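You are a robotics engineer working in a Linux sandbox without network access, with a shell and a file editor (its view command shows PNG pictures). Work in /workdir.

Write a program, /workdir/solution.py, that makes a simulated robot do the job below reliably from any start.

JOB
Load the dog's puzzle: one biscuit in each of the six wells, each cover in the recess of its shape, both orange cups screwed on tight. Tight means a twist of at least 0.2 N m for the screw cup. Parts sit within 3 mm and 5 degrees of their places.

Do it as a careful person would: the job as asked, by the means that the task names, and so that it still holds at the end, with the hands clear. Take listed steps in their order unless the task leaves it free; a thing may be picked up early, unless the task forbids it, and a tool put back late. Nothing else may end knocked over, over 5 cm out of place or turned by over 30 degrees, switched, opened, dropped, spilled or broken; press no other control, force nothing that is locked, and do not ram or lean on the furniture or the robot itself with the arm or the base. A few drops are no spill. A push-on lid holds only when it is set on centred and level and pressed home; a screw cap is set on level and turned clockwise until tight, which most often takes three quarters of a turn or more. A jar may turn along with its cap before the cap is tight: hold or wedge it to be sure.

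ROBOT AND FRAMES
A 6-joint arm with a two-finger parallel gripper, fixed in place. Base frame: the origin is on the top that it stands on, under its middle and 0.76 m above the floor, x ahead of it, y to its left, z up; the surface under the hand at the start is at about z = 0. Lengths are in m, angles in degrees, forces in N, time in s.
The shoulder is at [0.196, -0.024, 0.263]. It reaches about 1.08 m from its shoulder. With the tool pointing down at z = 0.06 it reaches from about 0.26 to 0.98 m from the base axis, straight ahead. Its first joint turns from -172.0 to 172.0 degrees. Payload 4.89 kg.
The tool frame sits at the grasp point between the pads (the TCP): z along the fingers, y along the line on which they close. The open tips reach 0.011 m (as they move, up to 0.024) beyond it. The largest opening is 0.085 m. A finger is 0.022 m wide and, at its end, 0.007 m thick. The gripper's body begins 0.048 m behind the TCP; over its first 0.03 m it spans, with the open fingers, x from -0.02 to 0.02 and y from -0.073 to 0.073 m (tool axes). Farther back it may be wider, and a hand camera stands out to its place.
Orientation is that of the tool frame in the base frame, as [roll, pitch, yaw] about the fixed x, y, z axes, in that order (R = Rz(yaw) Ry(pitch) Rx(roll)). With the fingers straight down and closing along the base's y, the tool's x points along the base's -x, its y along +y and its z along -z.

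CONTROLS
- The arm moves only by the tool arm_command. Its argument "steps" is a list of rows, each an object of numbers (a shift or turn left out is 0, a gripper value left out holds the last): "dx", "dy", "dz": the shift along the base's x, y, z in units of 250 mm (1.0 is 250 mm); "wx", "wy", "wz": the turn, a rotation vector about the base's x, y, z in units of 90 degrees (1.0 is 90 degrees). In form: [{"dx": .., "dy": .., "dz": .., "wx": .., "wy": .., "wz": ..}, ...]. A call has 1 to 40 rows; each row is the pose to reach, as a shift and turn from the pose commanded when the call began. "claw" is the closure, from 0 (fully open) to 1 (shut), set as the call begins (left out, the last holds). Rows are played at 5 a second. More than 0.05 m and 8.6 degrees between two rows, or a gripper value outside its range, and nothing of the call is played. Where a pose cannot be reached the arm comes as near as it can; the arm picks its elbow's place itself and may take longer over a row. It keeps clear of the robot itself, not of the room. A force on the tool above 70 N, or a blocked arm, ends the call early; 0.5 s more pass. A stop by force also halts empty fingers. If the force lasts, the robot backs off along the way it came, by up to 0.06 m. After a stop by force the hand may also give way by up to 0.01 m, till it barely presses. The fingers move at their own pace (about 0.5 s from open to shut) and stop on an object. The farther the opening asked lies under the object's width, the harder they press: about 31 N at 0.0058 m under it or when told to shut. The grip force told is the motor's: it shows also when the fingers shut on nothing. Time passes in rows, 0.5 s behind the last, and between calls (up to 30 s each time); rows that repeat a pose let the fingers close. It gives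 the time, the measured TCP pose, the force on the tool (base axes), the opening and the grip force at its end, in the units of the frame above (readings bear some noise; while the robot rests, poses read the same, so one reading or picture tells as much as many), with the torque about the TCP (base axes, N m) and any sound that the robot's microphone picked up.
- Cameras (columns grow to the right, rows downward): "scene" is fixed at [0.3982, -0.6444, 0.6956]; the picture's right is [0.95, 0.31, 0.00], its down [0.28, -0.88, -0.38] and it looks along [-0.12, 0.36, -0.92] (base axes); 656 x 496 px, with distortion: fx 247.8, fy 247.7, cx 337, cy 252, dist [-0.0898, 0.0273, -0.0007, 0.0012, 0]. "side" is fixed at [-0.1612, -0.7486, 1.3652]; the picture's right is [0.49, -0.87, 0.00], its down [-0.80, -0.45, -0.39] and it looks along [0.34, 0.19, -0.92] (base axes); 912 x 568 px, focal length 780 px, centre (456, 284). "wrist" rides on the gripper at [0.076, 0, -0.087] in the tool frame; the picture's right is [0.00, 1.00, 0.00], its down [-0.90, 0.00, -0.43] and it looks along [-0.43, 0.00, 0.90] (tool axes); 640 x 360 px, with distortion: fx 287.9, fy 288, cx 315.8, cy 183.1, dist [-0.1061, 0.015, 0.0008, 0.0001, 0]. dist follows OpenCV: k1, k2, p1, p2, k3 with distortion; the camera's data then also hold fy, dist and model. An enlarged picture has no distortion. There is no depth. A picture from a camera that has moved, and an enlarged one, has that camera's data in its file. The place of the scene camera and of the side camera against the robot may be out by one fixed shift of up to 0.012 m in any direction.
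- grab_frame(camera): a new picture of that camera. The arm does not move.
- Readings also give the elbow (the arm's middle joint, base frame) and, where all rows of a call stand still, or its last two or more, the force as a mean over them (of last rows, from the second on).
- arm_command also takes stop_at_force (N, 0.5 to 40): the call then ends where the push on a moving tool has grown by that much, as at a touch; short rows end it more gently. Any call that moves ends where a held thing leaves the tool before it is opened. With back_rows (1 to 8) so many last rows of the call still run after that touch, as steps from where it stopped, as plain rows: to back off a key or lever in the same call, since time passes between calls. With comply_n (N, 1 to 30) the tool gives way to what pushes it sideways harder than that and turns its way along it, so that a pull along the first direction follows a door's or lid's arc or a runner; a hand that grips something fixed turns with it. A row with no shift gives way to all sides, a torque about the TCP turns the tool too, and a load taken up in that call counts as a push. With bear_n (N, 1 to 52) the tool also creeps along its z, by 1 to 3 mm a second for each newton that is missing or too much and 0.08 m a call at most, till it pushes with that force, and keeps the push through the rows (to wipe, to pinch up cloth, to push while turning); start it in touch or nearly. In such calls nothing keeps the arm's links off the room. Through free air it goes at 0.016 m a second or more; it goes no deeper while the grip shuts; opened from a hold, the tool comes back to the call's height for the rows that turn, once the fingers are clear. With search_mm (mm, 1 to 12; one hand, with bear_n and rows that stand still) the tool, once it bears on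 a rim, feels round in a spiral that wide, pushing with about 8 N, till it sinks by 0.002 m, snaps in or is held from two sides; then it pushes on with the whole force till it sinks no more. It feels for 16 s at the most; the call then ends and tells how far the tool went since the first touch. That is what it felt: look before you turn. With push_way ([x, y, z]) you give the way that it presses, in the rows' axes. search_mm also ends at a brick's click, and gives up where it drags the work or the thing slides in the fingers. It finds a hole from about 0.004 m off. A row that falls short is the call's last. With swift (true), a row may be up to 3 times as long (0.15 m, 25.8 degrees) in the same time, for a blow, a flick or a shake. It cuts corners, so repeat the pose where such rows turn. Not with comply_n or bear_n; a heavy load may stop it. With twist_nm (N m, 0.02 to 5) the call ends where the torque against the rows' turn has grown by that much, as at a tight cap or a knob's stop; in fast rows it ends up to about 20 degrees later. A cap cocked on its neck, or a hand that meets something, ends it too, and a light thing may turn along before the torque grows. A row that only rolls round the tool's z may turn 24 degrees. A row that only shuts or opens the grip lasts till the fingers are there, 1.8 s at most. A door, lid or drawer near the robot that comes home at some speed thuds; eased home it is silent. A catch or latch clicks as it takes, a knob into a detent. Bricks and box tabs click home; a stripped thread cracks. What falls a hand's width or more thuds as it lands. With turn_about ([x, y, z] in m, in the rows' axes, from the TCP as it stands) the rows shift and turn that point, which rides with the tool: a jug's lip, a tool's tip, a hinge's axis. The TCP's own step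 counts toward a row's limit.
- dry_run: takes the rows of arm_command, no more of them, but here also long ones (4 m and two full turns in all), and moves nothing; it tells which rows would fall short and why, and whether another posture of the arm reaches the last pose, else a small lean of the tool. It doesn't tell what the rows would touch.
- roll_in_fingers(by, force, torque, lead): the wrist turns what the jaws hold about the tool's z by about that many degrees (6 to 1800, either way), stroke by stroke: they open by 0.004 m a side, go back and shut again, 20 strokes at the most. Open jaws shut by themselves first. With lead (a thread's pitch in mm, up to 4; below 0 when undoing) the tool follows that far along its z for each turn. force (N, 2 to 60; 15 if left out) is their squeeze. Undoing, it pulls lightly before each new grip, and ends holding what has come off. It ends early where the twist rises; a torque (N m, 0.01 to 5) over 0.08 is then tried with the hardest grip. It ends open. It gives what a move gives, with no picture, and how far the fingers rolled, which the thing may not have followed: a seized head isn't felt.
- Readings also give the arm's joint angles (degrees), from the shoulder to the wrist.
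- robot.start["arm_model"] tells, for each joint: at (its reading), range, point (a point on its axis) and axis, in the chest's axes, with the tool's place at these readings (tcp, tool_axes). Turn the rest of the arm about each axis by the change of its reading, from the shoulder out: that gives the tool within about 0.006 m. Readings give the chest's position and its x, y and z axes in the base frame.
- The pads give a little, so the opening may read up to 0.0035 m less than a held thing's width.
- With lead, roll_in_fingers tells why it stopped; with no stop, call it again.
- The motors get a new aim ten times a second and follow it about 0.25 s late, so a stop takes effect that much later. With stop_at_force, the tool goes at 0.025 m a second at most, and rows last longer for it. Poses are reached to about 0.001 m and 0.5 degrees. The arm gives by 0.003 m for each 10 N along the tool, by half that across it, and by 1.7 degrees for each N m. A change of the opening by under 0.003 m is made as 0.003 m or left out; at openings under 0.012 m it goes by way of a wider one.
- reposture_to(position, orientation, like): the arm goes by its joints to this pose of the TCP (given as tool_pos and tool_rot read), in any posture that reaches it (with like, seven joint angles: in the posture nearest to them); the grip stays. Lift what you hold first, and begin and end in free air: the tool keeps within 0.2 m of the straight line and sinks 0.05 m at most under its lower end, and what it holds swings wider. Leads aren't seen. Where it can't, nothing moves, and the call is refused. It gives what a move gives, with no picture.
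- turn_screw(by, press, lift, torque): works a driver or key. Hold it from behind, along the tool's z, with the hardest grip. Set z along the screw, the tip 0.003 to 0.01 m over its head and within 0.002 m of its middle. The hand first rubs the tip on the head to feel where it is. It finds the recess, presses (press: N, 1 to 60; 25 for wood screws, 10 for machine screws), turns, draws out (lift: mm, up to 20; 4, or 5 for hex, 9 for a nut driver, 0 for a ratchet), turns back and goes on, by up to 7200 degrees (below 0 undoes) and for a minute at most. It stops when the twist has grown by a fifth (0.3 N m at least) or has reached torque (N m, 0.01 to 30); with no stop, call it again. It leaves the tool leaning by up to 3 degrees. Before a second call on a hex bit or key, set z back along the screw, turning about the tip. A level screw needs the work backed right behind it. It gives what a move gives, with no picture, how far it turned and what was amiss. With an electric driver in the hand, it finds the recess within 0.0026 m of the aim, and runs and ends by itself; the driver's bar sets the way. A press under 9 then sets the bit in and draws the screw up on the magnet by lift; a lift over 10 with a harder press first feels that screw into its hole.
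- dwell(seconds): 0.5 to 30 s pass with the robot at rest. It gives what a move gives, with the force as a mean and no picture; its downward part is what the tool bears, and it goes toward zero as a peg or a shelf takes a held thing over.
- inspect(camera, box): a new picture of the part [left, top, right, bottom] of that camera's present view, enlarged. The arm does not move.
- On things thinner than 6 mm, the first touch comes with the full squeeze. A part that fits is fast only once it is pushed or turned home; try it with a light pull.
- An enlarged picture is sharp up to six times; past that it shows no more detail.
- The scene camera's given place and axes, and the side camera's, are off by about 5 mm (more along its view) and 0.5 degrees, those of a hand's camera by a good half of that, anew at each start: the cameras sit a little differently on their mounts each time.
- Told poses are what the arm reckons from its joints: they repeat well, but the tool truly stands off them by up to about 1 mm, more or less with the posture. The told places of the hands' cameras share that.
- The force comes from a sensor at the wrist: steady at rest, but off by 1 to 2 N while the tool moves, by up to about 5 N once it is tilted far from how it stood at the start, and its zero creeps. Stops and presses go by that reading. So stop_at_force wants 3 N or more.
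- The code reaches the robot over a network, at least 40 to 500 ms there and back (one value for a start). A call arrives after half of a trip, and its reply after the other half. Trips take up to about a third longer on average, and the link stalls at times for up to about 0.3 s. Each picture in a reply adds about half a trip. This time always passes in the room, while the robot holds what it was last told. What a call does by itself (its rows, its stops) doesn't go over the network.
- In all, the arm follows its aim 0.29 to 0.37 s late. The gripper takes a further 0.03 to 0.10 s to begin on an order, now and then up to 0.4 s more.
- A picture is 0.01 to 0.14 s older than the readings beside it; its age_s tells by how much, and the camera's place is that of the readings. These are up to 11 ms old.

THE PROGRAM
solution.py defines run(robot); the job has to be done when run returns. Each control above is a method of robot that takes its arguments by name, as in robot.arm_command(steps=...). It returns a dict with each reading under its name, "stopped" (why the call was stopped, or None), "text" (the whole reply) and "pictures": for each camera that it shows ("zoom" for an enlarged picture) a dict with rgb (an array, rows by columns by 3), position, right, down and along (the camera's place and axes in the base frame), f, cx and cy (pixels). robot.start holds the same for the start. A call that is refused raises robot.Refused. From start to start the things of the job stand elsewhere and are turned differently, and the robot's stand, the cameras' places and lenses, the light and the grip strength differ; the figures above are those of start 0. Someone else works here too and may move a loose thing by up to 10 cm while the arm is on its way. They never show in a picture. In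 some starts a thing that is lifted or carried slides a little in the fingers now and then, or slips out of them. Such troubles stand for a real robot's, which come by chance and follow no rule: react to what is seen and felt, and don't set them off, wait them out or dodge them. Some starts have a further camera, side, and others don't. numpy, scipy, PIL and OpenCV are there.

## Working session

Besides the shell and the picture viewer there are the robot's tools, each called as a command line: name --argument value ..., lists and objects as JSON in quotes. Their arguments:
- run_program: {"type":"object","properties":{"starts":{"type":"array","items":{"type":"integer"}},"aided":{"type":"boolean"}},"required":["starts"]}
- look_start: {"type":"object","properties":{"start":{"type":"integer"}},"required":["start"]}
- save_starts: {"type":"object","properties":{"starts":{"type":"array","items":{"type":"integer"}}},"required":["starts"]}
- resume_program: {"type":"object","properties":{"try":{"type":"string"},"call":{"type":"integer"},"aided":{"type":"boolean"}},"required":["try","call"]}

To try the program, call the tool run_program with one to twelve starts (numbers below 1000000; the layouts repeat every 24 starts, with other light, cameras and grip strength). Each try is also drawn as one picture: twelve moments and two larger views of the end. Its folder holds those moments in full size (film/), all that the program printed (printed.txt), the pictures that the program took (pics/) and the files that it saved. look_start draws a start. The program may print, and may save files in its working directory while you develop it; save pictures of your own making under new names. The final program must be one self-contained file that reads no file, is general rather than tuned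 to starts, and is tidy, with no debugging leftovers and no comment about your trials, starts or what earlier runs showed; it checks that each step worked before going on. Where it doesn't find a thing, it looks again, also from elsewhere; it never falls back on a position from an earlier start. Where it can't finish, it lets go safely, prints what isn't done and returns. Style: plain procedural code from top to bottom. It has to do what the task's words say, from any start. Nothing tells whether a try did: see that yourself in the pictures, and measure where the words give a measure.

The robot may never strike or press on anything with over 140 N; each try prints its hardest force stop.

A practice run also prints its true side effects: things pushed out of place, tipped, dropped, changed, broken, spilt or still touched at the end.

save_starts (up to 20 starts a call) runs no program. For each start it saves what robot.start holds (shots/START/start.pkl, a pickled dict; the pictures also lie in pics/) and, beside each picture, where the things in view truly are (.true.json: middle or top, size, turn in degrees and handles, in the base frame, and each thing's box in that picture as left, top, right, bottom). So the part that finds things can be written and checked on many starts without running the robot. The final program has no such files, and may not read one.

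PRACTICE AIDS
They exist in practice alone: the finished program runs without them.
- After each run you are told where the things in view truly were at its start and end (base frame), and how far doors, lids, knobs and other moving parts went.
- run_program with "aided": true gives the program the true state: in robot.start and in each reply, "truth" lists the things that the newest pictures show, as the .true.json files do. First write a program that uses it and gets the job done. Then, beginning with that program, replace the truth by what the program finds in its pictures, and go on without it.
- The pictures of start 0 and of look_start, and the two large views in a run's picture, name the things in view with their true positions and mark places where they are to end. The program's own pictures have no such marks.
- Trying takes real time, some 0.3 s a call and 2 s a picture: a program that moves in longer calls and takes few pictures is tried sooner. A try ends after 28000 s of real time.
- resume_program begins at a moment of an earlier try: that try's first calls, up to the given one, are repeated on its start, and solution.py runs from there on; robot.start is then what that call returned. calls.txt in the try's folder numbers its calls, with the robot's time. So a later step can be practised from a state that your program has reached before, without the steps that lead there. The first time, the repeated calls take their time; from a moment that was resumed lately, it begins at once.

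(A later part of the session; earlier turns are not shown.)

```bash
cd /workdir; cat src/e_find.py
```

```text
# ---------------------------------------------------------------- finding the parts

# The range of hue angles of each kind, which glare hardly changes, and the log colour of the puzzle's wood.
HUES = {"square": (-25, 25), "pentagon": (115, 178), "round": (73, 105), "hexagon": (-165, -105),
        "cup": (33, 72), "biscuit": (50, 76)}
WOOD = np.array([0.17, 0.07, -0.16])
TOPS = {"biscuit": BISCUIT_TOP, "cup": CUP_TOP, **dict.fromkeys(COVERS, COVER_TOP)}


def colours_at(view, points):
    return sample(view.image, project(view, points)[None])[0]


def looks_like(kind, pose, view):
    """Whether a part at this pose has the hue of its kind; glare may bleach its top, but then not its wall."""
    ring = circle(1.0, 12)[0] * ((0.014, 0.004) if kind == "biscuit" else 0.021)
    spots = [[*(scale * at), height] for at in ring for scale, height in ((1.0, TOPS[kind]), (1.2, 0.004))]
    red, green, blue = (colours_at(view, apply(pose, spots)) - W.white).T
    tints = np.c_[green - blue, red - green]
    tint = np.median(tints[np.argsort(-np.linalg.norm(tints, axis=1))[:9]], axis=0)
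    return HUES[kind][0] < np.degrees(np.arctan2(*tint)) < HUES[kind][1] and np.linalg.norm(tint) > 0.25


def gap_to_puzzle(points):
    return gap_to(placed(W.puzzle, puzzle_solids())[0], points)


def on_puzzle(points):
    return gap_to_puzzle(points * [1, 1, 0]) < 0


def ground_under(point):
    """The height of what a thing at this point would lie on."""
    if on_puzzle(point):
        return PUZZLE_TOP
    boards = [placed(pose, [prop_solid(name)])[0] for name, pose in W.props.items()]
    return BOARD_TOP if any(gap_to(board, point * [1, 1, 0]) < 0 for board in boards) else 0.0


def screens_for(part=None):
    """What can stand between the camera and a thing."""
    screens = STAND + card_solids()
    for other in W.parts:
        if other is not part and other.score > 0.35:
            screens += placed(W.tool @ W.grip if other is W.held else other.pose, part_solids(other.kind))
    return screens


def likely_spots(kind, view, centre, half):
    """Points near the centre where a patch of the kind's colour stands out, the plainest first."""
    step = 0.002
    span = np.arange(-half, half, step)
    grid = np.dstack([*np.meshgrid(span + centre[0], span + centre[1]), np.zeros((len(span), len(span)))])
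    wooden = on_puzzle(grid)
    grid[..., 2] = TOPS[kind] + np.where(wooden, PUZZLE_TOP, 0.8 * BOARD_TOP)
    pixels = project(view, grid)
    size = (0.005 if kind == "biscuit" else 0.016) / step
    colours = sample(view.image, pixels)
    patches = cv2.GaussianBlur(colours, (0, 0), size) - cv2.GaussianBlur(colours, (0, 0), 2.5 * size)
    # A biscuit is lighter than the table, but against the puzzle's wood it is only more orange.
    relief = np.where(wooden, patches @ TINTS["cup" if kind == "biscuit" else kind], patches @ TINTS[kind])
    peaks = (relief == cv2.dilate(relief, np.ones((17, 17)))) & (relief > 0.04) & in_picture(view, pixels, 8)
    spots = grid[peaks][np.argsort(-relief[peaks])]
    return spots[~hidden(spots, view.camera[:3, 3], view.hand + STAND + card_solids(), 0.002)]


def tilts_of(pose, kind):
    """The pose, and others with the top in the same place but leaning."""
    top, angles = shift(z=TOPS[kind]), (15, 30, 42) if kind == "biscuit" else (8, 16)
    leans = [(0, 0)] + [angle * way for angle in angles for way in circle(1, 8)[0]]
    return np.array([pose @ top @ shift(*offset) @ turn(*lean) @ inverse(top) for lean in leans
                     for offset in product((-0.003, 0, 0.003), repeat=2)])


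def sightings(kind, view, centre, half):
    """Level poses where a part of this kind might lie; by the puzzle's edge it may lie on top or below."""
    eye = view.camera[:3, 3]
    for spot in likely_spots(kind, view, centre, half)[:24 if kind == "biscuit" else 5]:
        for ground in {ground_under(spot), PUZZLE_TOP}:
            place = spot + (eye - spot) * (ground + TOPS[kind] - spot[2]) / (eye - spot)[2]
            if ground == ground_under(spot) or on_puzzle(place):
                yield shift(place[0], place[1], ground)


def parts_in(view, kind, centre, half):
    """The parts of this kind that the view shows near the centre, each with its score."""
    found, screens = [], STAND + card_solids()
    for pose in sightings(kind, view, centre, half):
        # The wells and their painted outlines can pass for parts, so more is asked of a part on the puzzle.
        least = (0.3 if kind == "biscuit" else 0.42) + 0.09 * (pose[2, 3] == PUZZLE_TOP)
        poses = (pose_grid(pose, 0.009, 0.003, range(0, 180, 12)) if kind == "biscuit"
                 else pose_grid(pose, 0.032, 0.004, range(0, 90, 15)))
        pose, score = search(kind, [view], poses, 0.003, 0.0015, screens=screens)
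        if score > least / 3:
            pose, score = search(kind, [view], tilts_of(pose, kind), 0.0025, 0.0008, TILTED, screens)
        if score > least and looks_like(kind, pose, view) and gap_to_puzzle(apply(pose, [0, 0, TOPS[kind]])) > 0.005:
            found.append(SimpleNamespace(kind=kind, pose=pose, score=score, well=None, misses=[]))
    return found


def note_parts(view, centre, half):
    """Brings the list of loose parts up to date with what the view shows near the centre."""
    def apart(a, b):
        return np.linalg.norm(a.pose[:2, 3] - b.pose[:2, 3])

    def in_sight(part):
        spot = apply(part.pose, [[0, 0, TOPS[part.kind]]])
        return (abs(spot[0, :2] - centre[:2]).max() < half - 0.02 and in_picture(view, project(view, spot), 25)[0]
                and not hidden(spot, view.camera[:3, 3], view.hand + STAND + card_solids(), 0.01)[0])

    def same_place(a, b):
        if b.well and a.kind != b.kind:
            return False
        return apart(a, b) < (0.018 if a.kind == b.kind == "biscuit" and not b.well else 0.034)

    wanted = [kind for kind in TOPS if sum(part.kind == kind for part in W.parts if part.well) < COUNTS.get(kind, 1)]
    fresh = [part for kind in wanted for part in parts_in(view, kind, centre, half)]
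    known, W.parts = loose(), [part for part in W.parts if part.well or part is W.held]
    for part in sorted(fresh, key=lambda part: -part.score) + [part for part in known if not in_sight(part)]:
        if not any(same_place(part, other) for other in W.parts):
            part.misses = next((old.misses for old in known if old.kind == part.kind and apart(old, part) < 0.01), [])
            W.parts.append(part)


def loose(kind=None):
    """The loose parts, or those of one kind: first what is in the way on the puzzle, then the surest."""
    parts = [part for part in W.parts if kind in (None, part.kind) and not part.well and part is not W.held]
    return sorted(parts, key=lambda part: 0.2 * len(part.misses) - part.score - 0.4 * on_puzzle(part.pose[:3, 3]))


def note_props(view, centre):
    """Looks for the boards and the plate near the centre of a wide view."""
    screens = screens_for() + placed(W.puzzle, puzzle_solids())
    for names, half, yaws in ((list(BOARD_SIZES), 0.17, range(0, 180, 6)), (["plate"], 0.45, [0])):
        poses = pose_grid(shift(*centre[:2]), half, 0.015, yaws)
        fits = [(*search(name, [view], poses, 0.01, 0.002, screens=screens), name) for name in names]
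        pose, score, name = max(fits, key=lambda fit: fit[1])
        if score > max(0.2 if name == "plate" else 0.15, W.prop_scores.get(name, 0)):
            W.props[name], W.prop_scores[name] = refine(name, [view], pose, 0.004, screens=screens)[0], score


def survey(point, span, props=False):
    """Looks down on a point of the table and notes what lies round it."""
    if not look_at(point, span):
        return False
    view = snap()
    if props:
        note_props(view, point)
    note_parts(view, point, 0.8 * span)
    return True


def lookouts():
    """Points round the puzzle to look for parts at; first those to either side of it, as seen from the card."""
    frame = shift(*W.puzzle[:2, 3])
    frame[:3, :3] = W.card[:3, :3]
    spots = [(0.33, 0), (-0.33, 0), (0, 0), (0.3, -0.2), (-0.3, -0.2), (0.45, 0.1), (-0.45, 0.1), (0, -0.28),
             (0.3, 0.25), (-0.3, 0.25), (0.55, -0.15), (-0.55, -0.15)]
    return [apply(frame, [*spot, 0]) for spot in spots]


def measure_part(part, views):
    """Fits a part's whole pose to close views; tells whether they show it there."""
    kind, screens = part.kind, screens_for(part)
    poses = np.concatenate([tilts_of(levelled(part.pose), kind), [part.pose]])
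    pose, score = search(kind, views, poses, 0.0025, 0.0004, FREE, screens)
    pose, share = refine(kind, views, pose, 0.001, FREE, screens)
    # From above a small tilt hardly shows, so a part is taken to lie flat where it can and where that fits as well.
    ground, flat = ground_under(pose[:3, 3]), levelled(pose)
    flat[2, 3] = ground
    flat, flat_score = search(kind, views, pose_grid(flat, 0.008, 0.002, (-6, 0, 6)), 0.002, 0.0004, FLAT, screens)
    flat, flat_share = refine(kind, views, flat, 0.001, FLAT, screens)
    underside = apply(flat, 1.05 * EDGES[kind][::2, :3])
    if flat_share > share - 0.04 and max(map(ground_under, underside)) <= ground:
        pose, score = flat, max(score, flat_score)
    # The part may have been moved between the views, so the newest one has to show it.
    share = refine(kind, views[-1:], pose, 0.001, FLAT, screens)[1]
    if score < (0.18 if kind == "biscuit" else 0.4) or share < 0.55 or pose[2, 3] < ground - 0.01:
        return False
    part.pose = pose
    return True


# ---------------------------------------------------------------- finding the puzzle and the card

def well_pose(name, height):
    return W.puzzle @ shift(*WELLS[name], height)


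def set_puzzle(pose):
    """Notes the puzzle's place; what is already in it has moved with it."""
    for part in W.parts:
        if part.well:
            part.pose = pose @ inverse(W.puzzle) @ part.pose
    W.puzzle = pose


def look_around(swing, reach):
    """Four pictures from high up, the hand turned by a quarter between them."""
    posture = posture_of(W.tool)
    follow(sweep(posture, np.r_[posture[:2], max(posture[2], 0.33), posture[3:]]))
    views = []
    for spin in np.array([135, 45, -45, -135]) * (1 if posture[5] > 0 else -1):
        follow(sweep(posture_of(W.tool), np.array([swing, np.clip(reach, 0.35, 0.7), 0.40, 0, 0, spin])))
        views.append(snap())
    return views


def spot_puzzle(views, centre, half, calibrate=False):
    """Searches the views for the puzzle; tells whether they show it."""
    poses = pose_grid(shift(*centre[:2]), half, 0.02, range(0, 180, 10))
    rough, _ = search("puzzle sketch", views, poses, 0.012, 0.004)
    screens = STAND + card_solids()
    pose, _ = max((search("puzzle", views, np.array([rough @ turn(z=yaw)]), 0.008, 0.002, screens=screens)
                   for yaw in (0, 180)), key=lambda fit: fit[1])
    pose, share = refine("puzzle", views, pose, 0.006, screens=screens, calibrate=calibrate)
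    if share > 0.55:
        set_puzzle(pose)
    return share > 0.55


def paper_view(view):
    """The view with 1 where it shows the colour of paper and 0 where it does not."""
    red, green, blue = np.moveaxis(view.image - W.white, 2, 0)
    paper = np.exp(-((red - green) ** 2 + (green - blue) ** 2) / 0.09) * np.clip((green + 1.4) / 0.6, 0, 1)
    return SimpleNamespace(**{**vars(view), "image": np.dstack([paper] * 3).astype(np.float32)})


def paper_shares(poses, views):
    """For each pose of the card: how much of it the views show, and in the colour of paper."""
    skin = np.array([[x, share * y, share * z] for x in np.linspace(-0.19, 0.19, 7) for share in (0.15, 0.4, 0.65, 0.9)
                     for y, z in ((CARD_LEAN, CARD_TOP), (CARD_FOOT, 0))])
    points, total, count = skin @ poses[:, :3, :3].transpose(0, 2, 1) + poses[:, None, :3, 3], 0, 0
    for view in views:
        pixels = project(view, points)
        seen = in_picture(view, pixels)
        total, count = total + (sample(view.image, pixels)[..., 0] * seen).sum(axis=1), count + seen.sum(axis=1)
    return total / np.maximum(count, len(skin))


def likeliest_card(views, poses):
    """The place of the card near these poses that fits the views best, and its score."""
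    views = [paper_view(view) for view in views]
    poses = poses[np.argsort(-paper_shares(poses, views))[:len(poses) // 8]]
    pose, score = search("card", views, poses, 0.015, 0.002)
    return refine("card", views, pose, 0.004)[0], score * min(1.0, paper_shares(pose[None], views)[0] / 0.6) ** 2


def look_at_card():
    """Measures the card anew from the front; tells whether the pictures show it about where it was."""
    poses = np.array([W.card @ shift(along, back) @ turn(z=yaw) for along, back, yaw
                      in product(np.linspace(-0.14, 0.14, 29), np.linspace(-0.03, 0.03, 7), range(-12, 13, 3))])
    slants = [W.card[:3, :3] @ [aside, 0.4, -1] for aside in (-0.25, 0.25)]
    views = [snap() for slant in slants if look_at(apply(W.card, CARD_MIDDLE), 0.42, slant, -W.card[:3, 1], 0.7)]
    pose, score = likeliest_card(views, poses) if views else (None, 0.0)
    if score > 0.3:
        W.card = pose
    return score > 0.3


def find_card(views):
    """Glances at the likeliest place of the card, which faces the puzzle, till a look from the front bears it out."""
    poses = pose_grid(W.puzzle, 0.4, 0.025, range(0, 360, 6))
    towards = np.einsum("nij,ni->nj", poses[:, :3, :3], W.puzzle[:3, 3] - poses[:, :3, 3])
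    poses = poses[(towards[:, 1] < -0.08) & (abs(towards[:, 0]) < 0.28)]
    W.card, _ = likeliest_card(views, poses)
    for looks in range(8):
        guess, W.card = W.card, None
        if glance_at(apply(guess, CARD_MIDDLE)):
            views.append(snap())
        W.card, score = likeliest_card(views, poses)
        if distance(guess, W.card) < 0.05 and score > 0.27 - 0.03 * looks and look_at_card():
            return
    print("The card does not show plainly; the arm keeps clear of its likeliest place.")


def note_white(views):
    """Takes the camera's colour cast from the puzzle's bare wood."""
    bare = apply(W.puzzle, [[x, y, PUZZLE_TOP] for x in (-0.044, 0.044) for y in (-0.08, -0.01, 0, 0.01, 0.08)])
    wood = [colours_at(view, bare)[in_picture(view, project(view, bare)) & ~hidden(bare, view.camera[:3, 3], view.hand)]
            for view in views]
    W.white = np.median(np.vstack(wood), axis=0) - WOOD


def find_scene():
    """Finds the puzzle and the card before the arm swings far."""
    swing, reach = posture_of(W.tool)[:2]
    for blind_swing in (0, 20, -20, 50, -50, 80):
        views = look_around(np.clip(swing + blind_swing, LEAST_SWING, 105), reach)
        if spot_puzzle(views, W.tool[:3, 3], 0.6, calibrate=True):
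            note_white(views)
            return find_card(views)
    raise Missing("the puzzle was not found")


def calibrate_camera():
    """Measures how the hand camera sits on its mount, from near and far views of the puzzle."""
    for _ in range(3):
        views, before, facing = [], W.mount_error, unit(W.tool[:3, 0] * [1, 1, 0])
        for span, yaw in ((0.33, 0), (0.16, 0), (0.16, 120), (0.16, 240)):
            if look_at(apply(W.puzzle, [0, 0, PUZZLE_TOP]), span, facing=apply(turn(z=yaw), facing), strictness=0.2):
                views.append(snap())
        pose, _ = refine("puzzle", views, W.puzzle, 0.006, screens=screens_for(), calibrate=True)
        pose, share = refine("puzzle", views, pose, 0.002, screens=screens_for(), calibrate=True)
        if share > 0.85:
            set_puzzle(pose)
            note_white(views)
            return
        W.mount_error = before
        find_puzzle_again()


def find_puzzle_again():
    for slant in ((0, 0, -1), (0.4, 0, -1), (0, 0.4, -1), (-0.3, -0.3, -1)):
        if look_at(W.puzzle[:3, 3], 0.38, slant) and spot_puzzle([snap()], W.puzzle[:3, 3], 0.24):
            return
    raise Failed("the puzzle was lost from sight")


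def check_puzzle():
    """Measures the puzzle anew from close by; tells whether the picture shows it about where it was."""
    view, screens = snap(), screens_for()
    pose, share = refine("puzzle", [view], W.puzzle, 0.005, screens=screens)
    pose, share = refine("puzzle", [view], pose, 0.002, RAISED, screens)
    seen = share > 0.65 and abs(pose[2, 3]) < 0.004
    if seen:
        set_puzzle(pose)
    return seen


def look_into(well):
    """Brings the hand camera straight over a well, following the puzzle if that has moved."""
    for _ in range(3):
        before = W.puzzle
        if look_at(well_pose(well, WELL_FLOOR)[:3, 3], 0.17, strictness=2.0) and check_puzzle():
            if distance(before, W.puzzle) < 0.004:
                return
        else:
            find_puzzle_again()
    raise Failed("the well could not be looked into")
```

```bash
cd /workdir; cat src/f_grasp.py
```

```text
# ---------------------------------------------------------------- taking a part

# For each way to hold a thing: its width, the opening to come down with, the height of the tips on it, and how far
# under its width the fingers are told to shut. A biscuit is held gently, but more firmly than just grazed.
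Hold = namedtuple("Hold", "width opening height bite")
BY_ENDS, BY_CORNERS = Hold(0.0403, 0.053, 0.005, 0.0028), Hold(0.0416, 0.053, 0.005, 0.0028)
BY_WAIST, BY_KNOB = Hold(0.020, 0.032, 0.005, 0.0038), Hold(0.018, 0.036, 0.013, 0.006)
BY_RIM, BY_NECK = Hold(2 * CUP_RADIUS, 0.076, 0.007, 0.006), Hold(2 * NECK_RADIUS, 0.07, PUZZLE_TOP + 0.0075, 0.006)
STAND_OFF = 0.04


def grasp_pose(pose, hold, yaw, lean, height):
    """The tool on a part: closing across `yaw`, leaning about the closing line, its lowest corner at this height."""
    dip = HALF_FINGER * np.sin(np.radians(lean))
    tips = pose @ turn(z=yaw) @ shift(-dip, 0, height + abs(dip)) @ turn(y=lean) @ POINTING_DOWN
    return tips @ shift(z=-tip_reach(hold.width))


def grasps_for(part):
    """Ways to take the part with a clear hand, as (hold, tool pose), the best first."""
    if part.kind == "biscuit":
        # The waist comes last: a finger can wedge between the lobes.
        ways = [(BY_CORNERS if skew else BY_ENDS, yaw + skew, lean, 0.4 * abs(lean) + 20 * bool(skew))
                for yaw, skew, lean in product((90, 270), (0, -11, 11, -22, 22), range(-80, 81, 8))]
        ways += [(BY_WAIST, yaw, lean, 45 + abs(lean)) for yaw in (0, 180) for lean in range(-48, 49, 8)]
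    else:
        ways = [(BY_RIM if part.kind == "cup" else BY_KNOB, yaw, lean, 1.5 * abs(lean))
                for yaw in range(0, 360, 15) for lean in range(-42, 43, 6)]
    solids, choices = obstacles(part), []
    for hold, yaw, lean, cost in ways:
        lowest = hold.height - (0.003 if part.kind == "biscuit" and abs(lean) > 10 else 0)
        opened, clear = hand_spheres(hold.opening), []
        for height in np.arange(lowest, hold.height + 0.0035, 0.0015):
            pose = grasp_pose(part.pose, hold, yaw, lean, height)
            if (clearance(pose, np.vstack([opened, hand_spheres(hold.width)]), solids) > 0.0005
                    and clearance(pose @ shift(z=-STAND_OFF), opened, solids) > 0.002):
                sides = clearance(shift(z=0.002) @ pose, hand_spheres(hold.opening + 0.005), solids)
                clear.append((4000 * (height - lowest) + 6000 * max(0.0, 0.003 - sides), pose))
                if sides > 0.003:
                    break
        if clear:
            cramped, pose = min(clear, key=lambda choice: choice[0])
            # A hand that leans is to have its camera on the upper side.
            cost += cramped + 0.3 * (180 - tilt_of(pose)) + 25 * max(0.0, -pose[2, 0]) + 0.04 * wrist_turn(pose)
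            cost += sum(60 / (1 + (angle_between(pose, miss) / 15) ** 2) for miss in part.misses)
            choices.append((cost, hold, pose))
    return [choice[1:] for choice in sorted(choices, key=lambda choice: choice[0])]


def approach(part):
    """Brings the open hand in front of the best grasp that the arm can reach; gives that grasp, or None."""
    refused = []
    for hold, pose in grasps_for(part):
        if len(refused) < 40 and all(angle_between(pose, other) > 10 for other in refused):
            if travel(pose @ shift(z=-STAND_OFF), hold.opening, then=[pose]):
                return hold, pose
            refused.append(pose)
    return None


def draw_back():
    follow(line(W.tool, W.tool @ shift(z=-STAND_OFF), 0.015))


def ways_into_the_open(part):
    """Shifts that would slide a part to where it can be taken, first those after which the hand need lean least."""
    solids, rim = obstacles(), apply(part.pose, EDGES[part.kind][:, :3] * [1, 1, 0] + [0, 0, 0.003])
    least, ways = min(0.003, min(gap_to(solid, rim).min() for solid in solids) - 0.001), []
    for length, direction in product((0.03, 0.06), circle(1.0, 10)[0]):
        way = shift(*length * direction)
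        passed = np.vstack([apply(step, rim) for step in line(np.eye(4), way, 0.01)])
        if all(gap_to(solid, passed).min() > least for solid in solids):
            grasps = grasps_for(SimpleNamespace(kind=part.kind, pose=way @ part.pose, misses=[]))
            ways += [(300 * length - tilt_of(pose) + 30 * (hold is BY_WAIST), way) for hold, pose in grasps[:1]]
    return [way for _, way in sorted(ways, key=lambda choice: choice[0])]


def drag_clear(part):
    """Draws a part out of an awkward place under a light touch of the shut fingers."""
    forget(part)
    solids, shut, hover = obstacles(), hand_spheres(0.0), shift(z=0.008)
    top = shift(*apply(part.pose, [0, 0, KNOB_TOP if part.kind in COVERS else TOPS[part.kind]]))
    for way, lean, yaw in product(ways_into_the_open(part), (10, 25, 40, 52, 62), range(0, 360, 20)):
        pose = top @ turn(z=yaw) @ turn(y=lean) @ shift(-HALF_FINGER, 0, tip_reach(0.0)) @ POINTING_DOWN
        if (min(clearance(step, shut, solids) for step in (pose, hover @ pose, way @ pose)) > 0.001
                and travel(hover @ pose @ shift(z=-STAND_OFF), 0.0, then=[pose, way @ pose])):
            if not feel_to(hover @ pose) and feel_to(shift(z=-0.004) @ pose, 3.0):
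                pressed = shift(z=-0.0008) @ W.tool
                follow(line(pressed, way @ pressed, 0.003), stop_at_force=10)
                part.pose = way @ part.pose
            rise(0.008)
            draw_back()
            break
    part.misses = []
    W.parts.append(part)


def close_look(part):
    return snap_close(apply(part.pose, [0, 0, 0.01]), 0.036 if part.kind == "biscuit" else 0.05)


def locate(kind, suits):
    """Finds a loose part of this kind and leaves the hand camera close over it; gives it and the view."""
    places, doubtful = [(place, span) for span in (0.36, 0.25) for place in lookouts()], []
    while True:
        parts = [part for part in loose(kind) if sum(distance(part.pose, pose) < 0.02 for pose in doubtful) < 2]
        if W.unsure_at is not None:
            place, W.unsure_at = W.unsure_at, None
            survey(place, 0.28)
        elif parts and len(doubtful) < 20:
            expected = next(filter(suits, parts), parts[0])
            doubtful.append(expected.pose)
            if survey(expected.pose[:3, 3], 0.2):
                part = next((part for part in loose(kind) if distance(part.pose, expected.pose) < 0.03), expected)
                forget(part)
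                view = close_look(part)
                if measure_part(part, [view]):
                    W.parts.append(part)
                    return part, view
        elif places:
            survey(*places.pop(0))
        else:
            raise Missing(f"no loose {kind} was found")


def squeeze(hold):
    """Shuts the fingers on something of about the hold's width or a little less; tells whether they hold it."""
    for narrower in 0.8 * hold.bite * np.arange(4):
        set_opening(hold.width - hold.bite - narrower)
        if W.reply["grasp_force"] > 1500 * hold.bite:
            return -0.009 < W.opening - hold.width < 0.0035
        # The gripper makes no small changes, so the next try begins from a wider opening.
        set_opening(W.opening + 0.004)
    return False


def take(kind, suits=None):
    """Takes a loose part of this kind, if it can one that suits, and lifts it."""
    part, view = locate(kind, suits)
    views, place = [view], part.pose[:3, 3]
    if tilt_of(part.pose) > 1 and look_at(place, 0.2, 0.7 * unit(place * [1, 1, 0]) - [0, 0, 1]):
        views.append(close_look(part))
        measure_part(part, views)
    if len(part.misses) > 2 or not approach(part):
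        drag_clear(part)
        raise Failed(f"the {kind} could not be taken where it lay")
    if not measure_part(part, views + [close_look(part)]):
        raise Failed(f"the {kind} is no longer where it was")
    grasp = approach(part)
    if grasp is None:
        part.misses.append(W.tool)
        raise Failed(f"there is no clear way to take the {kind}")
    hold, pose = grasp
    part.misses.append(pose)
    touched = feel_to(pose)
    if distance(W.tool, pose) > 0.003:
        draw_back()
        raise Failed(f"the fingers met something beside the {kind}")
    if touched:
        rise(0.001)
    if not squeeze(hold):
        set_opening(hold.opening)
        draw_back()
        raise Failed(f"the fingers missed the {kind}")
    W.held, W.hold, W.grip = part, hold, inverse(W.tool) @ part.pose
    lifted = shift(z=0.012) @ W.tool
    follow([lifted] + line(lifted, shift(z=0.005) @ pose @ shift(z=-STAND_OFF), 0.015))


def check_grip():
    """Measures how the part sits in the fingers, where it may have sunk, shifted, turned or rocked."""
    kind = W.held.kind
    view = snap_close(apply(W.tool @ W.grip, [0, 0, 0.01]), 0.03 if kind == "biscuit" else 0.04)
    view.camera, view.hand = inverse(W.tool) @ view.camera, hand_solids(W.opening)
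    sinks = np.array([[0, 0, depth / 1000, 0, 0, np.radians(yaw)]
                      for depth, yaw in product(range(-4, 12), range(-15, 16, 3))])
    sunk, _ = search(kind, [view], nudged(W.grip, sinks), 0.0012, 0.0004, SINKING)
    shifted = pose_grid(W.grip, 0.004, 0.001, (-3, 0, 3))
    fits = [refine(kind, [view], W.grip, 0.0015)]
    for starts, free, spread, doubt in (([sunk], FLAT, 0.0004, 0.02), (shifted, FLAT, 0.0008, 0.06),
                                        ([W.grip], ROCKING, 0.003, 0.06), ([W.grip], SLIDING, 0.002, 0.12),
                                        ([sunk], SLIDING, 0.004, 0.12)):
        slid, _ = search(kind, [view], np.array(starts), spread, 0.0004, free)
        slid, share = refine(kind, [view], slid, 0.001, free)
        fits.append((slid, share - doubt))
    grip, share = max(fits, key=lambda fit: fit[1])
    if share > 0.35:
        W.grip = grip


def release():
    """Lets go of the held part where it is and draws the hand back."""
    W.held.pose, W.held = W.tool @ W.grip, None
    set_opening(W.hold.opening)
    draw_back()


def tidy_hand():
    """Puts what the hand holds back where it lay, or else down where it is, and draws the hand up."""
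    if W.held is not None:
        travel(shift(z=0.025) @ W.held.pose @ inverse(W.grip))
        feel_to(shift(z=-0.003 - (W.tool @ W.grip)[2, 3]) @ W.tool, 4.0)
        release()
    elif W.reply["grasp_force"] > 3:
        set_opening(W.opening + 0.015)
    if W.tool[2, 3] < 0.09:
        rise(0.09 - W.tool[2, 3])


def reach_over(place, opening, closing=np.zeros(3)):
    """Brings the upright hand over a place; gives the pose that has its tips there.

    With `closing`, the fingers are to close along that direction.
    """
    tips = [place @ turn(z=yaw) @ POINTING_DOWN for yaw in range(0, 360, 15)]
    for pose in sorted(tips, key=lambda pose: wrist_turn(pose) - 1000 * abs(pose[:3, 1] @ closing)):
        pose = pose @ shift(z=-tip_reach(opening))
        if travel(shift(z=CARRY_HEIGHT + 0.006 - place[2, 3]) @ pose, opening, then=[pose]):
            return pose
    raise Failed("there is no clear way for the hand")


def touch(place, stroke=None):
    """Feels down to a place with the shut fingers; gives how far over it they met something, or else 0.

    With `stroke`, what they met is drawn along that far under their light touch.
    """
    pose = reach_over(place, 0.0)
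    met = feel_to(pose, 3.0)
    height = W.tool[2, 3] - pose[2, 3] if met else 0.0
    if met and stroke is not None:
        follow(line(W.tool, shift(*stroke) @ W.tool, 0.001), bear_n=3)
    rise(0.04)
    return height
```

```bash
cd /workdir; cat src/g_card.py src/h_job.py; cat src/z_debug.py
```

```text
# ---------------------------------------------------------------- making room to work

# Nearer to the first joint than this, the arm is folded too tight to feel its way, or to turn a cup steadily.
NEAREST = {well: 0.357 if well in NECKS else 0.32 for well in WELLS}


def outlines_on_table():
    """Points round the boards and the parts that lie on the table."""
    things = [(part.pose, part.kind) for part in loose() if part.score > 0.45 and not on_puzzle(part.pose[:3, 3])]
    things += [(pose, name) for name, pose in W.props.items() if name != "plate"]
    return np.vstack([apply(pose, EDGES[name][:, :3]) for pose, name in things] + [W.arm.axis])


def shoulder_gap(card):
    """The least room between the card and the shoulder while the arm works round the puzzle."""
    middle = np.degrees(np.arctan2(W.puzzle[1, 3] - W.arm.axis[1], W.puzzle[0, 3] - W.arm.axis[0]))
    upper = np.vstack([arm_spheres(pose_of([swing, 0.5, 0.1, 0, 0, 0]))[0]
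                       for swing in np.arange(max(-110, middle - 80), middle + 45, 3)])
    return (gap_to(placed(card, [card_solid()])[0], upper[:, :3]) - upper[:, 3]).min()


def outward(card):
    """1 if the card's x axis points away from the robot, else -1."""
    return np.sign((card[:3, 3] - W.arm.axis) @ card[:3, 0])


def slide_card(goal):
    """Pinches the card's top edge, as near its middle as the arm can, and slides the card to the goal."""
    for _ in range(3):
        if not look_at_card():
            continue
        if distance(W.card, goal) < 0.008:
            return
        card, way = W.card, goal[:3, 3] - W.card[:3, 3]
        for along, yaw in product(outward(card) * np.array([0, 0.045, 0.09]), (0, 180)):
            edge = card @ CARD_FACE @ shift(along, SHEET - 0.002, -0.0015)
            pinch = edge @ turn(x=-90) @ turn(z=yaw) @ POINTING_DOWN
            if travel(pinch @ shift(z=-0.045), 0.035, then=[pinch, shift(*way) @ pinch]):
                if not feel_to(pinch, 3.0):
                    set_opening(0.0)
                    feel_to(shift(*way) @ W.tool, 10.0)
                    W.card = shift(*(W.tool - pinch)[:2, 3]) @ card
                    set_opening(0.035)
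                follow(line(W.tool, W.tool @ shift(z=-0.06), 0.015))
                break
    if not look_at_card() or distance(W.card, goal) > 0.02:
        print("The card could not be slid to its place.")


def make_room():
    """Where the shoulder would sweep through the card, slides the card aside; it goes back at the end."""
    if shoulder_gap(W.card) > 0.002:
        return
    survey(max(lookouts()[:2], key=np.linalg.norm), 0.36, props=True)
    things = np.vstack([outlines_on_table(), apply(W.puzzle, EDGES["puzzle sketch"][:, :3])])
    for back in (0.004, 0.012, 0.022):
        goals = [W.card @ shift(outward(W.card) * along, back) for along in np.arange(0.01, 0.155, 0.005)]
        goal = next((goal for goal in goals if shoulder_gap(goal) > 0.012), goals[-1])
        if gap_to(placed(goal, [card_solid()])[0], things).min() > 0.008:
            break
    W.card_home = W.card
    slide_card(goal)


def put_card_back():
    if W.card_home is not None:
        slide_card(W.card_home)


def range_of(well, puzzle):
    return np.linalg.norm((apply(puzzle, [*WELLS[well], 0]) - W.arm.axis)[:2])


def puzzle_can_slide(goal):
    """Whether the puzzle's way to the goal is clear, with room left for the hand beside the card."""
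    things, rim = outlines_on_table(), EDGES["puzzle sketch"][:, :3] * [1, 1, 0]
    least = min(0.008, gap_to_puzzle(things).min() - 0.001)
    return all(gap_to(placed(pose, puzzle_solids())[0], things).min() > least
               and all(gap_to(solid, apply(pose, rim)).min() > 0.02 for solid in STAND + card_solids())
               for pose in line(W.puzzle, goal, 0.02))


def slide_puzzle(goal):
    """Slides the puzzle to the goal by the neck that is farther from the robot."""
    neck = max(NECKS, key=lambda neck: range_of(neck, W.puzzle))
    look_into(neck)
    pose = reach_over(well_pose(neck, BY_NECK.height), BY_NECK.opening, unit((goal - W.puzzle)[:3, 3]))
    if not feel_to(pose) and squeeze(BY_NECK):
        grip = inverse(W.tool) @ W.puzzle
        feel_to(shift(z=W.puzzle[2, 3] - goal[2, 3]) @ goal @ inverse(grip), 25.0)
        set_puzzle(W.tool @ grip)
    set_opening(BY_NECK.opening)
    draw_back()
    look_into(neck)


def bring_in_reach(well):
    """If this well is too near the robot, slides the puzzle out as little as will do for all wells."""
    def cost(goal):
        too_near = max(NEAREST[name] - range_of(name, goal) for name in WELLS)
        return 20 * max(0.0, too_near) + distance(goal, W.puzzle) + 0.001 * angle_between(goal, W.puzzle)

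    if range_of(well, W.puzzle) > NEAREST[well] - 0.009:
        return
    goals = sorted(pose_grid(W.puzzle, 0.13, 0.01, range(-20, 21, 5)), key=cost)
    goal = next(filter(puzzle_can_slide, goals), W.puzzle)
    if distance(goal, W.puzzle) > 0.005:
        if W.puzzle_home is None:
            W.puzzle_home = W.puzzle
        slide_puzzle(goal)


def put_puzzle_back():
    home, W.puzzle_home = W.puzzle_home, None
    if home is not None and puzzle_can_slide(home):
        slide_puzzle(home)


# ---------------------------------------------------------------- loading the puzzle

TIGHT_TWIST = 0.32


def line_up(goals_now):
    """Carries the held part over its place and measures both again till they agree.

    goals_now gives the tool poses that would put the part in its place; the chosen one is returned.
    """
    def over(goal):
        return shift(z=CARRY_HEIGHT + 0.001 - (goal @ W.grip)[2, 3]) @ goal

    def awkwardness(goal):
        return 180 - tilt_of(goal) + 2 * tilt_of(goal @ W.grip) + 0.1 * wrist_turn(goal)

    just_found = False
    for _ in range(5):
        spheres, solids = hand_spheres(W.hold.opening), obstacles()
        for goal in sorted(goals_now(), key=awkwardness):
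            if clearance(shift(z=0.008) @ goal, spheres, solids) > 0 and travel(over(goal), then=[goal]):
                break
        else:
            W.unsure_at = W.puzzle[:3, 3]
            raise Failed(f"there is no clear way to bring the {W.held.kind} to its place")
        check_grip()
        if not check_puzzle() and not just_found:
            find_puzzle_again()
            just_found = True
            continue
        for better in goals_now():
            if distance(better, goal) < 0.006 and angle_between(better, goal) < 5:
                follow(line(W.tool, shift(z=0.014) @ better, 0.008, 2.0))
                return better
    raise Failed(f"the {W.held.kind} could not be lined up with its place")


def lower_into(goals_now, slack):
    """Lowers the held part till it is within `slack` of the depth of its place, feeling for the hole if need be."""
    for _ in range(4):
        goal = line_up(goals_now)
        feel_to(goal, 4.0)
        if W.tool[2, 3] - goal[2, 3] > slack:
            note(W.robot.arm_command(steps=[{}] * 3, bear_n=8, search_mm=4, push_way=[0, 0, -1]))
        if W.tool[2, 3] - goal[2, 3] < slack:
            return
        rise(0.02)
    raise Failed(f"the {W.held.kind} would not go into its place")


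def top_over(well, height):
    """Touches what sits on a well; gives how far its top is over this height."""
    return touch(well_pose(well, height - 0.006)) - 0.006


def biscuit_in(well, faintest):
    """Looks straight into a well; gives the biscuit that shows in it, or None.

    The floor of an empty well shows only soft shadows. A biscuit has small dark dots or, if it lies upside down,
    at least an outline sharper than `faintest`.
    """
    look_into(well)
    floor = well_pose(well, WELL_FLOOR)
    view = snap_close(floor[:3, 3], 0.034)
    x, y = np.meshgrid(*[np.linspace(-0.02, 0.02, 161)] * 2)
    grey = sample(view.image, project(view, apply(floor, np.dstack([x, y, np.full_like(x, BISCUIT_TOP)])))).mean(axis=2)
    dots = cv2.GaussianBlur(grey, (0, 0), 4) - cv2.GaussianBlur(grey, (0, 0), 2)
    edges = abs(cv2.GaussianBlur(grey, (0, 0), 3) - cv2.GaussianBlur(grey, (0, 0), 1.5))
    if dots[np.hypot(x, y) < 0.013].max() < 0.088 and np.percentile(edges[np.hypot(x, y) < 0.0175], 95) < faintest:
        return None
    pose, _ = search("sunk biscuit", [view], pose_grid(floor, 0.004, 0.001, range(0, 180, 4)), 0.0012, 0.0005)
    share = refine("sunk biscuit", [view], pose, 0.001)[1]
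    return SimpleNamespace(kind="biscuit", pose=pose, score=share, well=well, misses=[])


def sweep_rim(well):
    """Sweeps the shut fingers inward just over a well's rim, from all round, to push in what is caught on it."""
    rim = well_pose(well, (NECK_TOP if well in NECKS else PUZZLE_TOP) + 0.002)
    for angle in W.random.uniform(0, 60) + np.arange(0, 360, 60):
        way = turn(z=angle)[:3, 0]
        pose = reach_over(shift(*0.042 * way) @ rim, 0.0, way)
        if not feel_to(pose, 3.0):
            feel_to(shift(*-0.036 * way) @ pose, 3.0)
        rise(0.04)


def holds_biscuit(well, faintest):
    """Tells whether a biscuit is in a well. One that is caught on the rim or lies aside is brought to the middle."""
    for tries_left in reversed(range(6)):
        biscuit = biscuit_in(well, faintest)
        if biscuit is None:
            return False
        middle = well_pose(well, WELL_FLOOR + BISCUIT_TOP - 0.003)
        # Where the picture does not plainly show a biscuit lying flat, the fingers feel how high it stands.
        height = 0.003 if biscuit.score > 0.72 else touch(middle)
        if not height:
            return False
        aside = (biscuit.pose - middle)[:2, 3]
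        if tries_left and height > 0.006:
            sweep_rim(well)
        elif tries_left and np.linalg.norm(aside) > 0.0023:
            touch(shift(*aside / 2) @ middle, -aside)
        else:
            break
    for part in loose("biscuit"):
        if np.linalg.norm((part.pose - middle)[:2, 3]) < 0.03:
            forget(part)
    W.parts.append(biscuit)
    return True


def part_in(well, kind):
    return next((part for part in W.parts if part.kind == kind and part.well == well), None)


def load_biscuit(well):
    def goals_now():
        """The biscuit over the middle of the well, and the finger tips just over what they are too wide for."""
        rim = NECK_TOP if well in NECKS else LEDGE if W.hold is BY_WAIST else PUZZLE_TOP
        middle, tip = apply(W.grip, [0, 0, BISCUIT_TOP / 2]), tip_reach(W.opening)
        goals = []
        for yaw, lean in product(range(0, 360, 30), range(-64, 65, 8)):
            pose = turn(z=yaw) @ turn(y=lean) @ POINTING_DOWN @ shift(*-middle)
            lowest = apply(pose, [[x, 0, tip] for x in (-HALF_FINGER, HALF_FINGER)])[:, 2].min()
            goals.append(well_pose(well, rim + 0.001 - lowest) @ pose)
        return [goal for goal in goals if tilt_of(goal @ W.grip) < 36]

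    def suits(part):
        """Let go by its waist, a biscuit may roll onto its edge in a neck; such a one waits for a shallow well."""
        return well not in NECKS or not part.misses and any(hold is not BY_WAIST for hold, _ in grasps_for(part)[:1])

    if W.strays and holds_biscuit(well, 0.024):
        return
    take("biscuit", suits)
    lower_into(goals_now, 0.0025)
    let_fall()
    set_opening(W.hold.opening)
    draw_back()
    if not holds_biscuit(well, 0.013):
        raise Failed("the biscuit does not lie in its well")
    W.unsure_at, W.strays = None, W.strays - 1


def fit_cover(kind):
    def goals_now():
        sides = COVERS[kind][0] or 12
        return [well_pose(kind, LEDGE - 0.002) @ turn(z=360 * side / sides) @ inverse(W.grip) for side in range(sides)]

    take(kind)
    cover = W.held
    lower_into(goals_now, 0.005)
    release()
    if not -0.003 < top_over(kind, LEDGE + KNOB_TOP) < 0.0022:
        raise Failed("the cover does not sit down in its recess")
    cover.well = kind


def twist_tight():
    """Turns the cup in small steps, bearing on it to hold the puzzle, till the wrist reads a tight twist."""
    twist = 0.0
    set_opening(0.0)
    if abs(W.opening - BY_RIM.width) < 0.004:
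        note(W.robot.arm_command(steps=[{}] * 3, bear_n=10))
        slack = W.reply["moment"][2]
        for _ in range(16):
            note(W.robot.arm_command(steps=[{"wz": -3 / 90}] * 3, bear_n=10))
            twist = W.reply["moment"][2] - slack
            if twist > TIGHT_TWIST or W.reply["stopped"]:
                break
    set_opening(BY_RIM.opening)
    draw_back()
    return twist > TIGHT_TWIST


def roll_cup(neck, cup, degrees):
    """Rolls the cup on its neck till the twist rises or, turned the other way, till it comes off."""
    if feel_to(reach_over(well_pose(neck, cup.pose[2, 3] - W.puzzle[2, 3] + BY_RIM.height + 0.002), BY_RIM.opening)):
        draw_back()
        raise Failed("the fingers met something beside the cup")
    limit = {"torque": 0.14} if degrees > 0 else {}
    note(W.robot.roll_in_fingers(by=degrees, force=25, lead=CUP_PITCH_MM * int(np.sign(degrees)), **limit))


def screw_cup(neck):
    def goals_now():
        return [well_pose(neck, NECK_TOP - 0.008) @ turn(z=yaw) @ inverse(W.grip) for yaw in range(0, 360, 30)]

    cup = part_in(neck, "cup")
    if cup is None:
        take("cup")
        cup = W.held
        lower_into(goals_now, 0.005)
        cup.well = neck
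        release()
    else:
        look_into(neck)
    roll_cup(neck, cup, 720)
    cup.pose = well_pose(neck, CUP_HOME)
    tight = twist_tight()
    check_puzzle()
    top = top_over(neck, CUP_HOME + CUP_TOP)
    if tight and abs(top) < 0.0018:
        return
    cup.pose = well_pose(neck, CUP_HOME + top)
    if tight or top > 0.0065:
        roll_cup(neck, cup, -720)
        set_opening(BY_RIM.opening)
    if tight or not -0.004 < top < 0.0065:
        cup.well = None
    raise Failed("the cup is not screwed down tight")


def screw_last_cup(neck):
    """The puzzle is slid by this neck, so it goes back to its own place before the neck is capped."""
    put_puzzle_back()
    screw_cup(neck)


def attempt(step, well, tries=7):
    """Does one step of the job, beginning it anew after a mishap; tells whether it worked."""
    for _ in range(tries):
        try:
            tidy_hand()
            bring_in_reach(well)
            step(well)
            return True
        except (Failed, W.robot.Refused) as trouble:
            print(f"At the {well} well: {trouble}.")
            if isinstance(trouble, Missing):
                break
    return False


def load_puzzle(undone):
    """Does the steps in the order that the card gives, striking each from `undone` once it is checked."""
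    find_scene()
    make_room()
    calibrate_camera()
    for place in lookouts()[:2]:
        survey(place, 0.36, props=True)
    # The wells farthest from the biscuits come first, so that no biscuit is carried over a full well.
    source = np.median([part.pose[:3, 3] for part in loose("biscuit")[:6]] or [W.arm.axis], axis=0)
    wells = sorted(WELLS, key=lambda well: -np.linalg.norm(well_pose(well, 0)[:3, 3] - source))
    for well in wells + wells:
        if ("biscuit", well) in undone and attempt(load_biscuit, well):
            undone.remove(("biscuit", well))
    for well in COVERS:
        if ("biscuit", well) not in undone and attempt(fit_cover, well):
            undone.remove(("cover", well))
    inner, outer = sorted(NECKS, key=lambda neck: range_of(neck, W.puzzle))
    for well, step in ((inner, screw_cup), (outer, screw_last_cup)):
        if ("biscuit", well) not in undone and attempt(step, well):
            undone.remove(("cup", well))


def run(robot):
    vars(W).update(robot=robot, arm=arm_measures(robot.start), random=np.random.default_rng(0), mountings=[],
                   mount_error=np.eye(4), puzzle=None, puzzle_home=None, card=None, card_home=None, props={},
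                   prop_scores={}, parts=[], held=None, unsure_at=None, strays=0)
    note(robot.start)
    W.lens = make_view(robot.start["pictures"]["wrist"])
    undone = [(thing, well) for well in WELLS for thing in ("biscuit", "cup" if well in NECKS else "cover")]
    for step in (lambda: load_puzzle(undone), tidy_hand, put_card_back, lambda: rise(0.06)):
        try:
            step()
        except (Failed, robot.Refused) as trouble:
            print(f"Stopped: {trouble}.")
    for thing, well in undone:
        print(f"Not done: the {thing} of the {well} well.")
    if not undone:
        print("The puzzle is loaded.")


# ---- development harness (not part of the final program)
import pickle as _pk, time as _time
np.set_printoptions(precision=1, suppress=True, linewidth=220)
_log = open("log.txt", "w"); _depth = [0]; _dump = []; _truth = {}
def _f(x):
    if isinstance(x, np.ndarray) and x.shape == (4, 4):
        return f"<{x[0,3]*1e3:.1f} {x[1,3]*1e3:.1f} {x[2,3]*1e3:.1f} y{np.degrees(np.arctan2(x[1,0],x[0,0])):.1f} t{min(tilt_of(x),180-tilt_of(x)):.1f}>"
    if isinstance(x, np.ndarray): return str(x * 1e3) if x.size < 7 else f"arr{x.shape}"
    if isinstance(x, (float, np.floating)): return f"{x:.4g}"
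    if isinstance(x, SimpleNamespace): return f"{x.kind}{_f(x.pose)}s{x.score:.2f}" if hasattr(x, "kind") else f"v{getattr(x,'n','')}"
    if isinstance(x, Hold): return {BY_ENDS: "ends", BY_CORNERS: "corners", BY_WAIST: "waist", BY_KNOB: "knob"}.get(x, "cup")
    if isinstance(x, (tuple, list)): return "(" + ",".join(map(_f, x[:8])) + ")"
    return "fn" if callable(x) else str(x)
def _w(*a): print(" " * _depth[0], *a, file=_log, flush=True)
def _wrap(name, quiet_in=(), short=None, silent=False):
    g = globals()[name]
    def f(*a, **k):
        mute = silent or any(n in _stack for n in quiet_in)
        if not mute and short is None: _w(f"[{W.reply.get('t',0) if hasattr(W,'reply') else 0:.0f}s #{_calls[0]}]", name, *map(_f, a))
        _stack.append(name); _depth[0] += 1
        try: r = g(*a, **k)
        except Failed as e:
            if not mute and not getattr(e, "told", 0): _w("FAILED", name, e); e.told = 1
            raise
        finally: _stack.pop(); _depth[0] -= 1
        if not mute and short is not None: _w(name, short(a, r))
        elif not mute and r is not None: _w(" ->", name, _f(r))
        return r
    globals()[name] = f
_stack = []; _calls = [0]; _CAP = [1500]
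def _true_held():
    if not _truth.get("t") or W.held is None: return ""
    c = apply(W.tool @ W.grip, [0, 0, {"biscuit": .006, "cup": .0115}.get(W.held.kind, .0155)])
    t = min(_truth["t"], key=lambda t: np.linalg.norm(np.array(t["centre"]) - c))
    return f"TRUE {t['name']} d{(np.array(t['centre']) - c) * 1e3} tilt {t.get('tilt')} yaw {t.get('yaw')} est {_f(W.tool @ W.grip)}"
for _n in "find_scene look_at_card make_room slide_card calibrate_camera survey load_biscuit fit_cover screw_cup take line_up find_puzzle_again twist_tight slide_puzzle drag_clear".split(): _wrap(_n)
for _n in "parts_in note_props check_puzzle".split(): _wrap(_n, silent=True)
_wrap("search", ("parts_in", "note_props", "check_grip"), lambda a, r: f"{a[0]} {_f(a[1])} {_f(r)}")
_wrap("refine", ("parts_in",), lambda a, r: f"{a[0]} {_f(r)}")
_wrap("note_parts", (), lambda a, r: " ".join(f"{p.kind[:3]}({p.pose[0,3]*1e3:.0f},{p.pose[1,3]*1e3:.0f} {p.score:.2f})" for p in W.parts if not p.well))
_wrap("approach", (), lambda a, r: f"{_f(r)} {r and posture_of(r[1])}")
_wrap("look_at", (), lambda a, r: f"{r} {posture_of(W.tool)}")
_wrap("glance_at", (), lambda a, r: f"{r} {posture_of(W.tool)}")
_wrap("likeliest_card", (), lambda a, r: f"{_f(r)}")
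_wrap("holds_biscuit", (), lambda a, r: f"{a[0]} {r}")
def _true_near(p, r=0.045):
    return " ".join(f"[{t['name']} {(apply(inverse(p), t['centre']) * 1e3).round()} tilt {t.get('tilt')} z {t.get('foot_top_z')}]" for t in _truth.get("t", [])
                    if t["name"] not in ("dog puzzle", "leaflet") and "board" not in t["name"] and np.linalg.norm(np.array(t["centre"][:2]) - p[:2, 3]) < r)
_wrap("biscuit_in", (), lambda a, r: f"{a[0]} {r and round(r.score, 2)} {_true_near(well_pose(a[0], 0))}")
_wrap("touch", (), lambda a, r: f"{_f(a[0])} {_f(a[1]) if len(a) > 1 else ''} -> {r*1e3:.1f}")
_wrap("measure_part", (), lambda a, r: f"{r}")
_wrap("top_over", (), lambda a, r: f"{a[0]} {r*1e3:.1f}")
_wrap("feel_to", (), lambda a, r: f"{r} goal {_f(a[0])} at {_f(W.tool)} F {W.reply['wrist_force']}")
_wrap("check_grip", (), lambda a, r: f"grip {_f(W.grip)} {W.opening} {_true_held()}")
_wrap("set_opening", (), lambda a, r: f"{a[0]:.4f} -> {W.opening} {W.reply['grasp_force']}N")
_mv = make_view
def make_view(picture):
    v = _mv(picture); v.n = _calls[0]
    _dump.append(dict(n=v.n, stack=list(_stack), pic={k: x for k, x in picture.items() if k != "rgb"}, tool=W.tool, opening=W.opening,
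                      he=W.mount_error, puzzle=W.puzzle, card=W.card, props=dict(W.props), grip=W.grip.copy() if W.held else None, white=getattr(W, "white", None),
                      held=W.held.kind if W.held else None, parts=[(p.kind, p.pose, p.score, p.well) for p in W.parts], truth=_truth.get("t")))
    return v
_SKIP = ("t:", "tool_rot", "joint", "elbow", "chest", "wrist_force", "picture")
class _Robot:
    def __init__(s, r): s.r = r; s.start = r.start; s.Refused = r.Refused
    def __getattr__(s, n):
        def f(**k):
            _calls[0] += 1
            if W.reply.get("t", 0) > _CAP[0]: raise RuntimeError("dev time cap")
            try: r = getattr(s.r, n)(**k)
            except s.Refused as e: _w("REFUSED", n, e); raise
            if r.get("truth"): _truth["t"] = r["truth"]
            tx = " ".join(l for l in r["text"].split("\n") if not l.startswith(_SKIP))
            hp = [l for l in r["text"].split("\n") if "hardest press" in l]
            if hp and hp != _truth.get("hp"):
                _truth["hp"] = hp; _w("!! PRESS", f"#{_calls[0]}", n, hp, "joints", r.get("joint angles"), "from", W.reply.get("joint angles"), r["tool_pos"], _stack); print("PRESS", hp)
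            if n == "roll_in_fingers" or "search_mm" in k: _w("!!", f"#{_calls[0]}", n, tx[:700])
            elif "bear_n" in k: _w("bear", r["tool_pos"], r["tool_rot"][2], r["moment"], r.get("mean force"), r["stopped"] or "")
            elif (r.get("stopped") and "as was asked" not in r["stopped"]) or "out of reach" in tx or "sound" in tx or "thud" in tx or "heard" in tx:
                _w("!!", f"#{_calls[0]}", n, tx[:400])
            if n == "dry_run" and "would fall short" in r["text"]: _w("dry:", r["text"][:130].replace("\n", " "))
            return r
        return f
_run = run
def run(robot):
    t0, c0 = _time.time(), _time.process_time()
    try: _run(_Robot(robot))
    except RuntimeError as e: print(e)
    finally:
        _w("END", f"robot {W.reply.get('t')} real {_time.time() - t0:.0f} cpu {_time.process_time() - c0:.0f} calls {_calls[0]} pics {len(_dump)}")
        _pk.dump(_dump, open("dump.pkl", "wb"))
```

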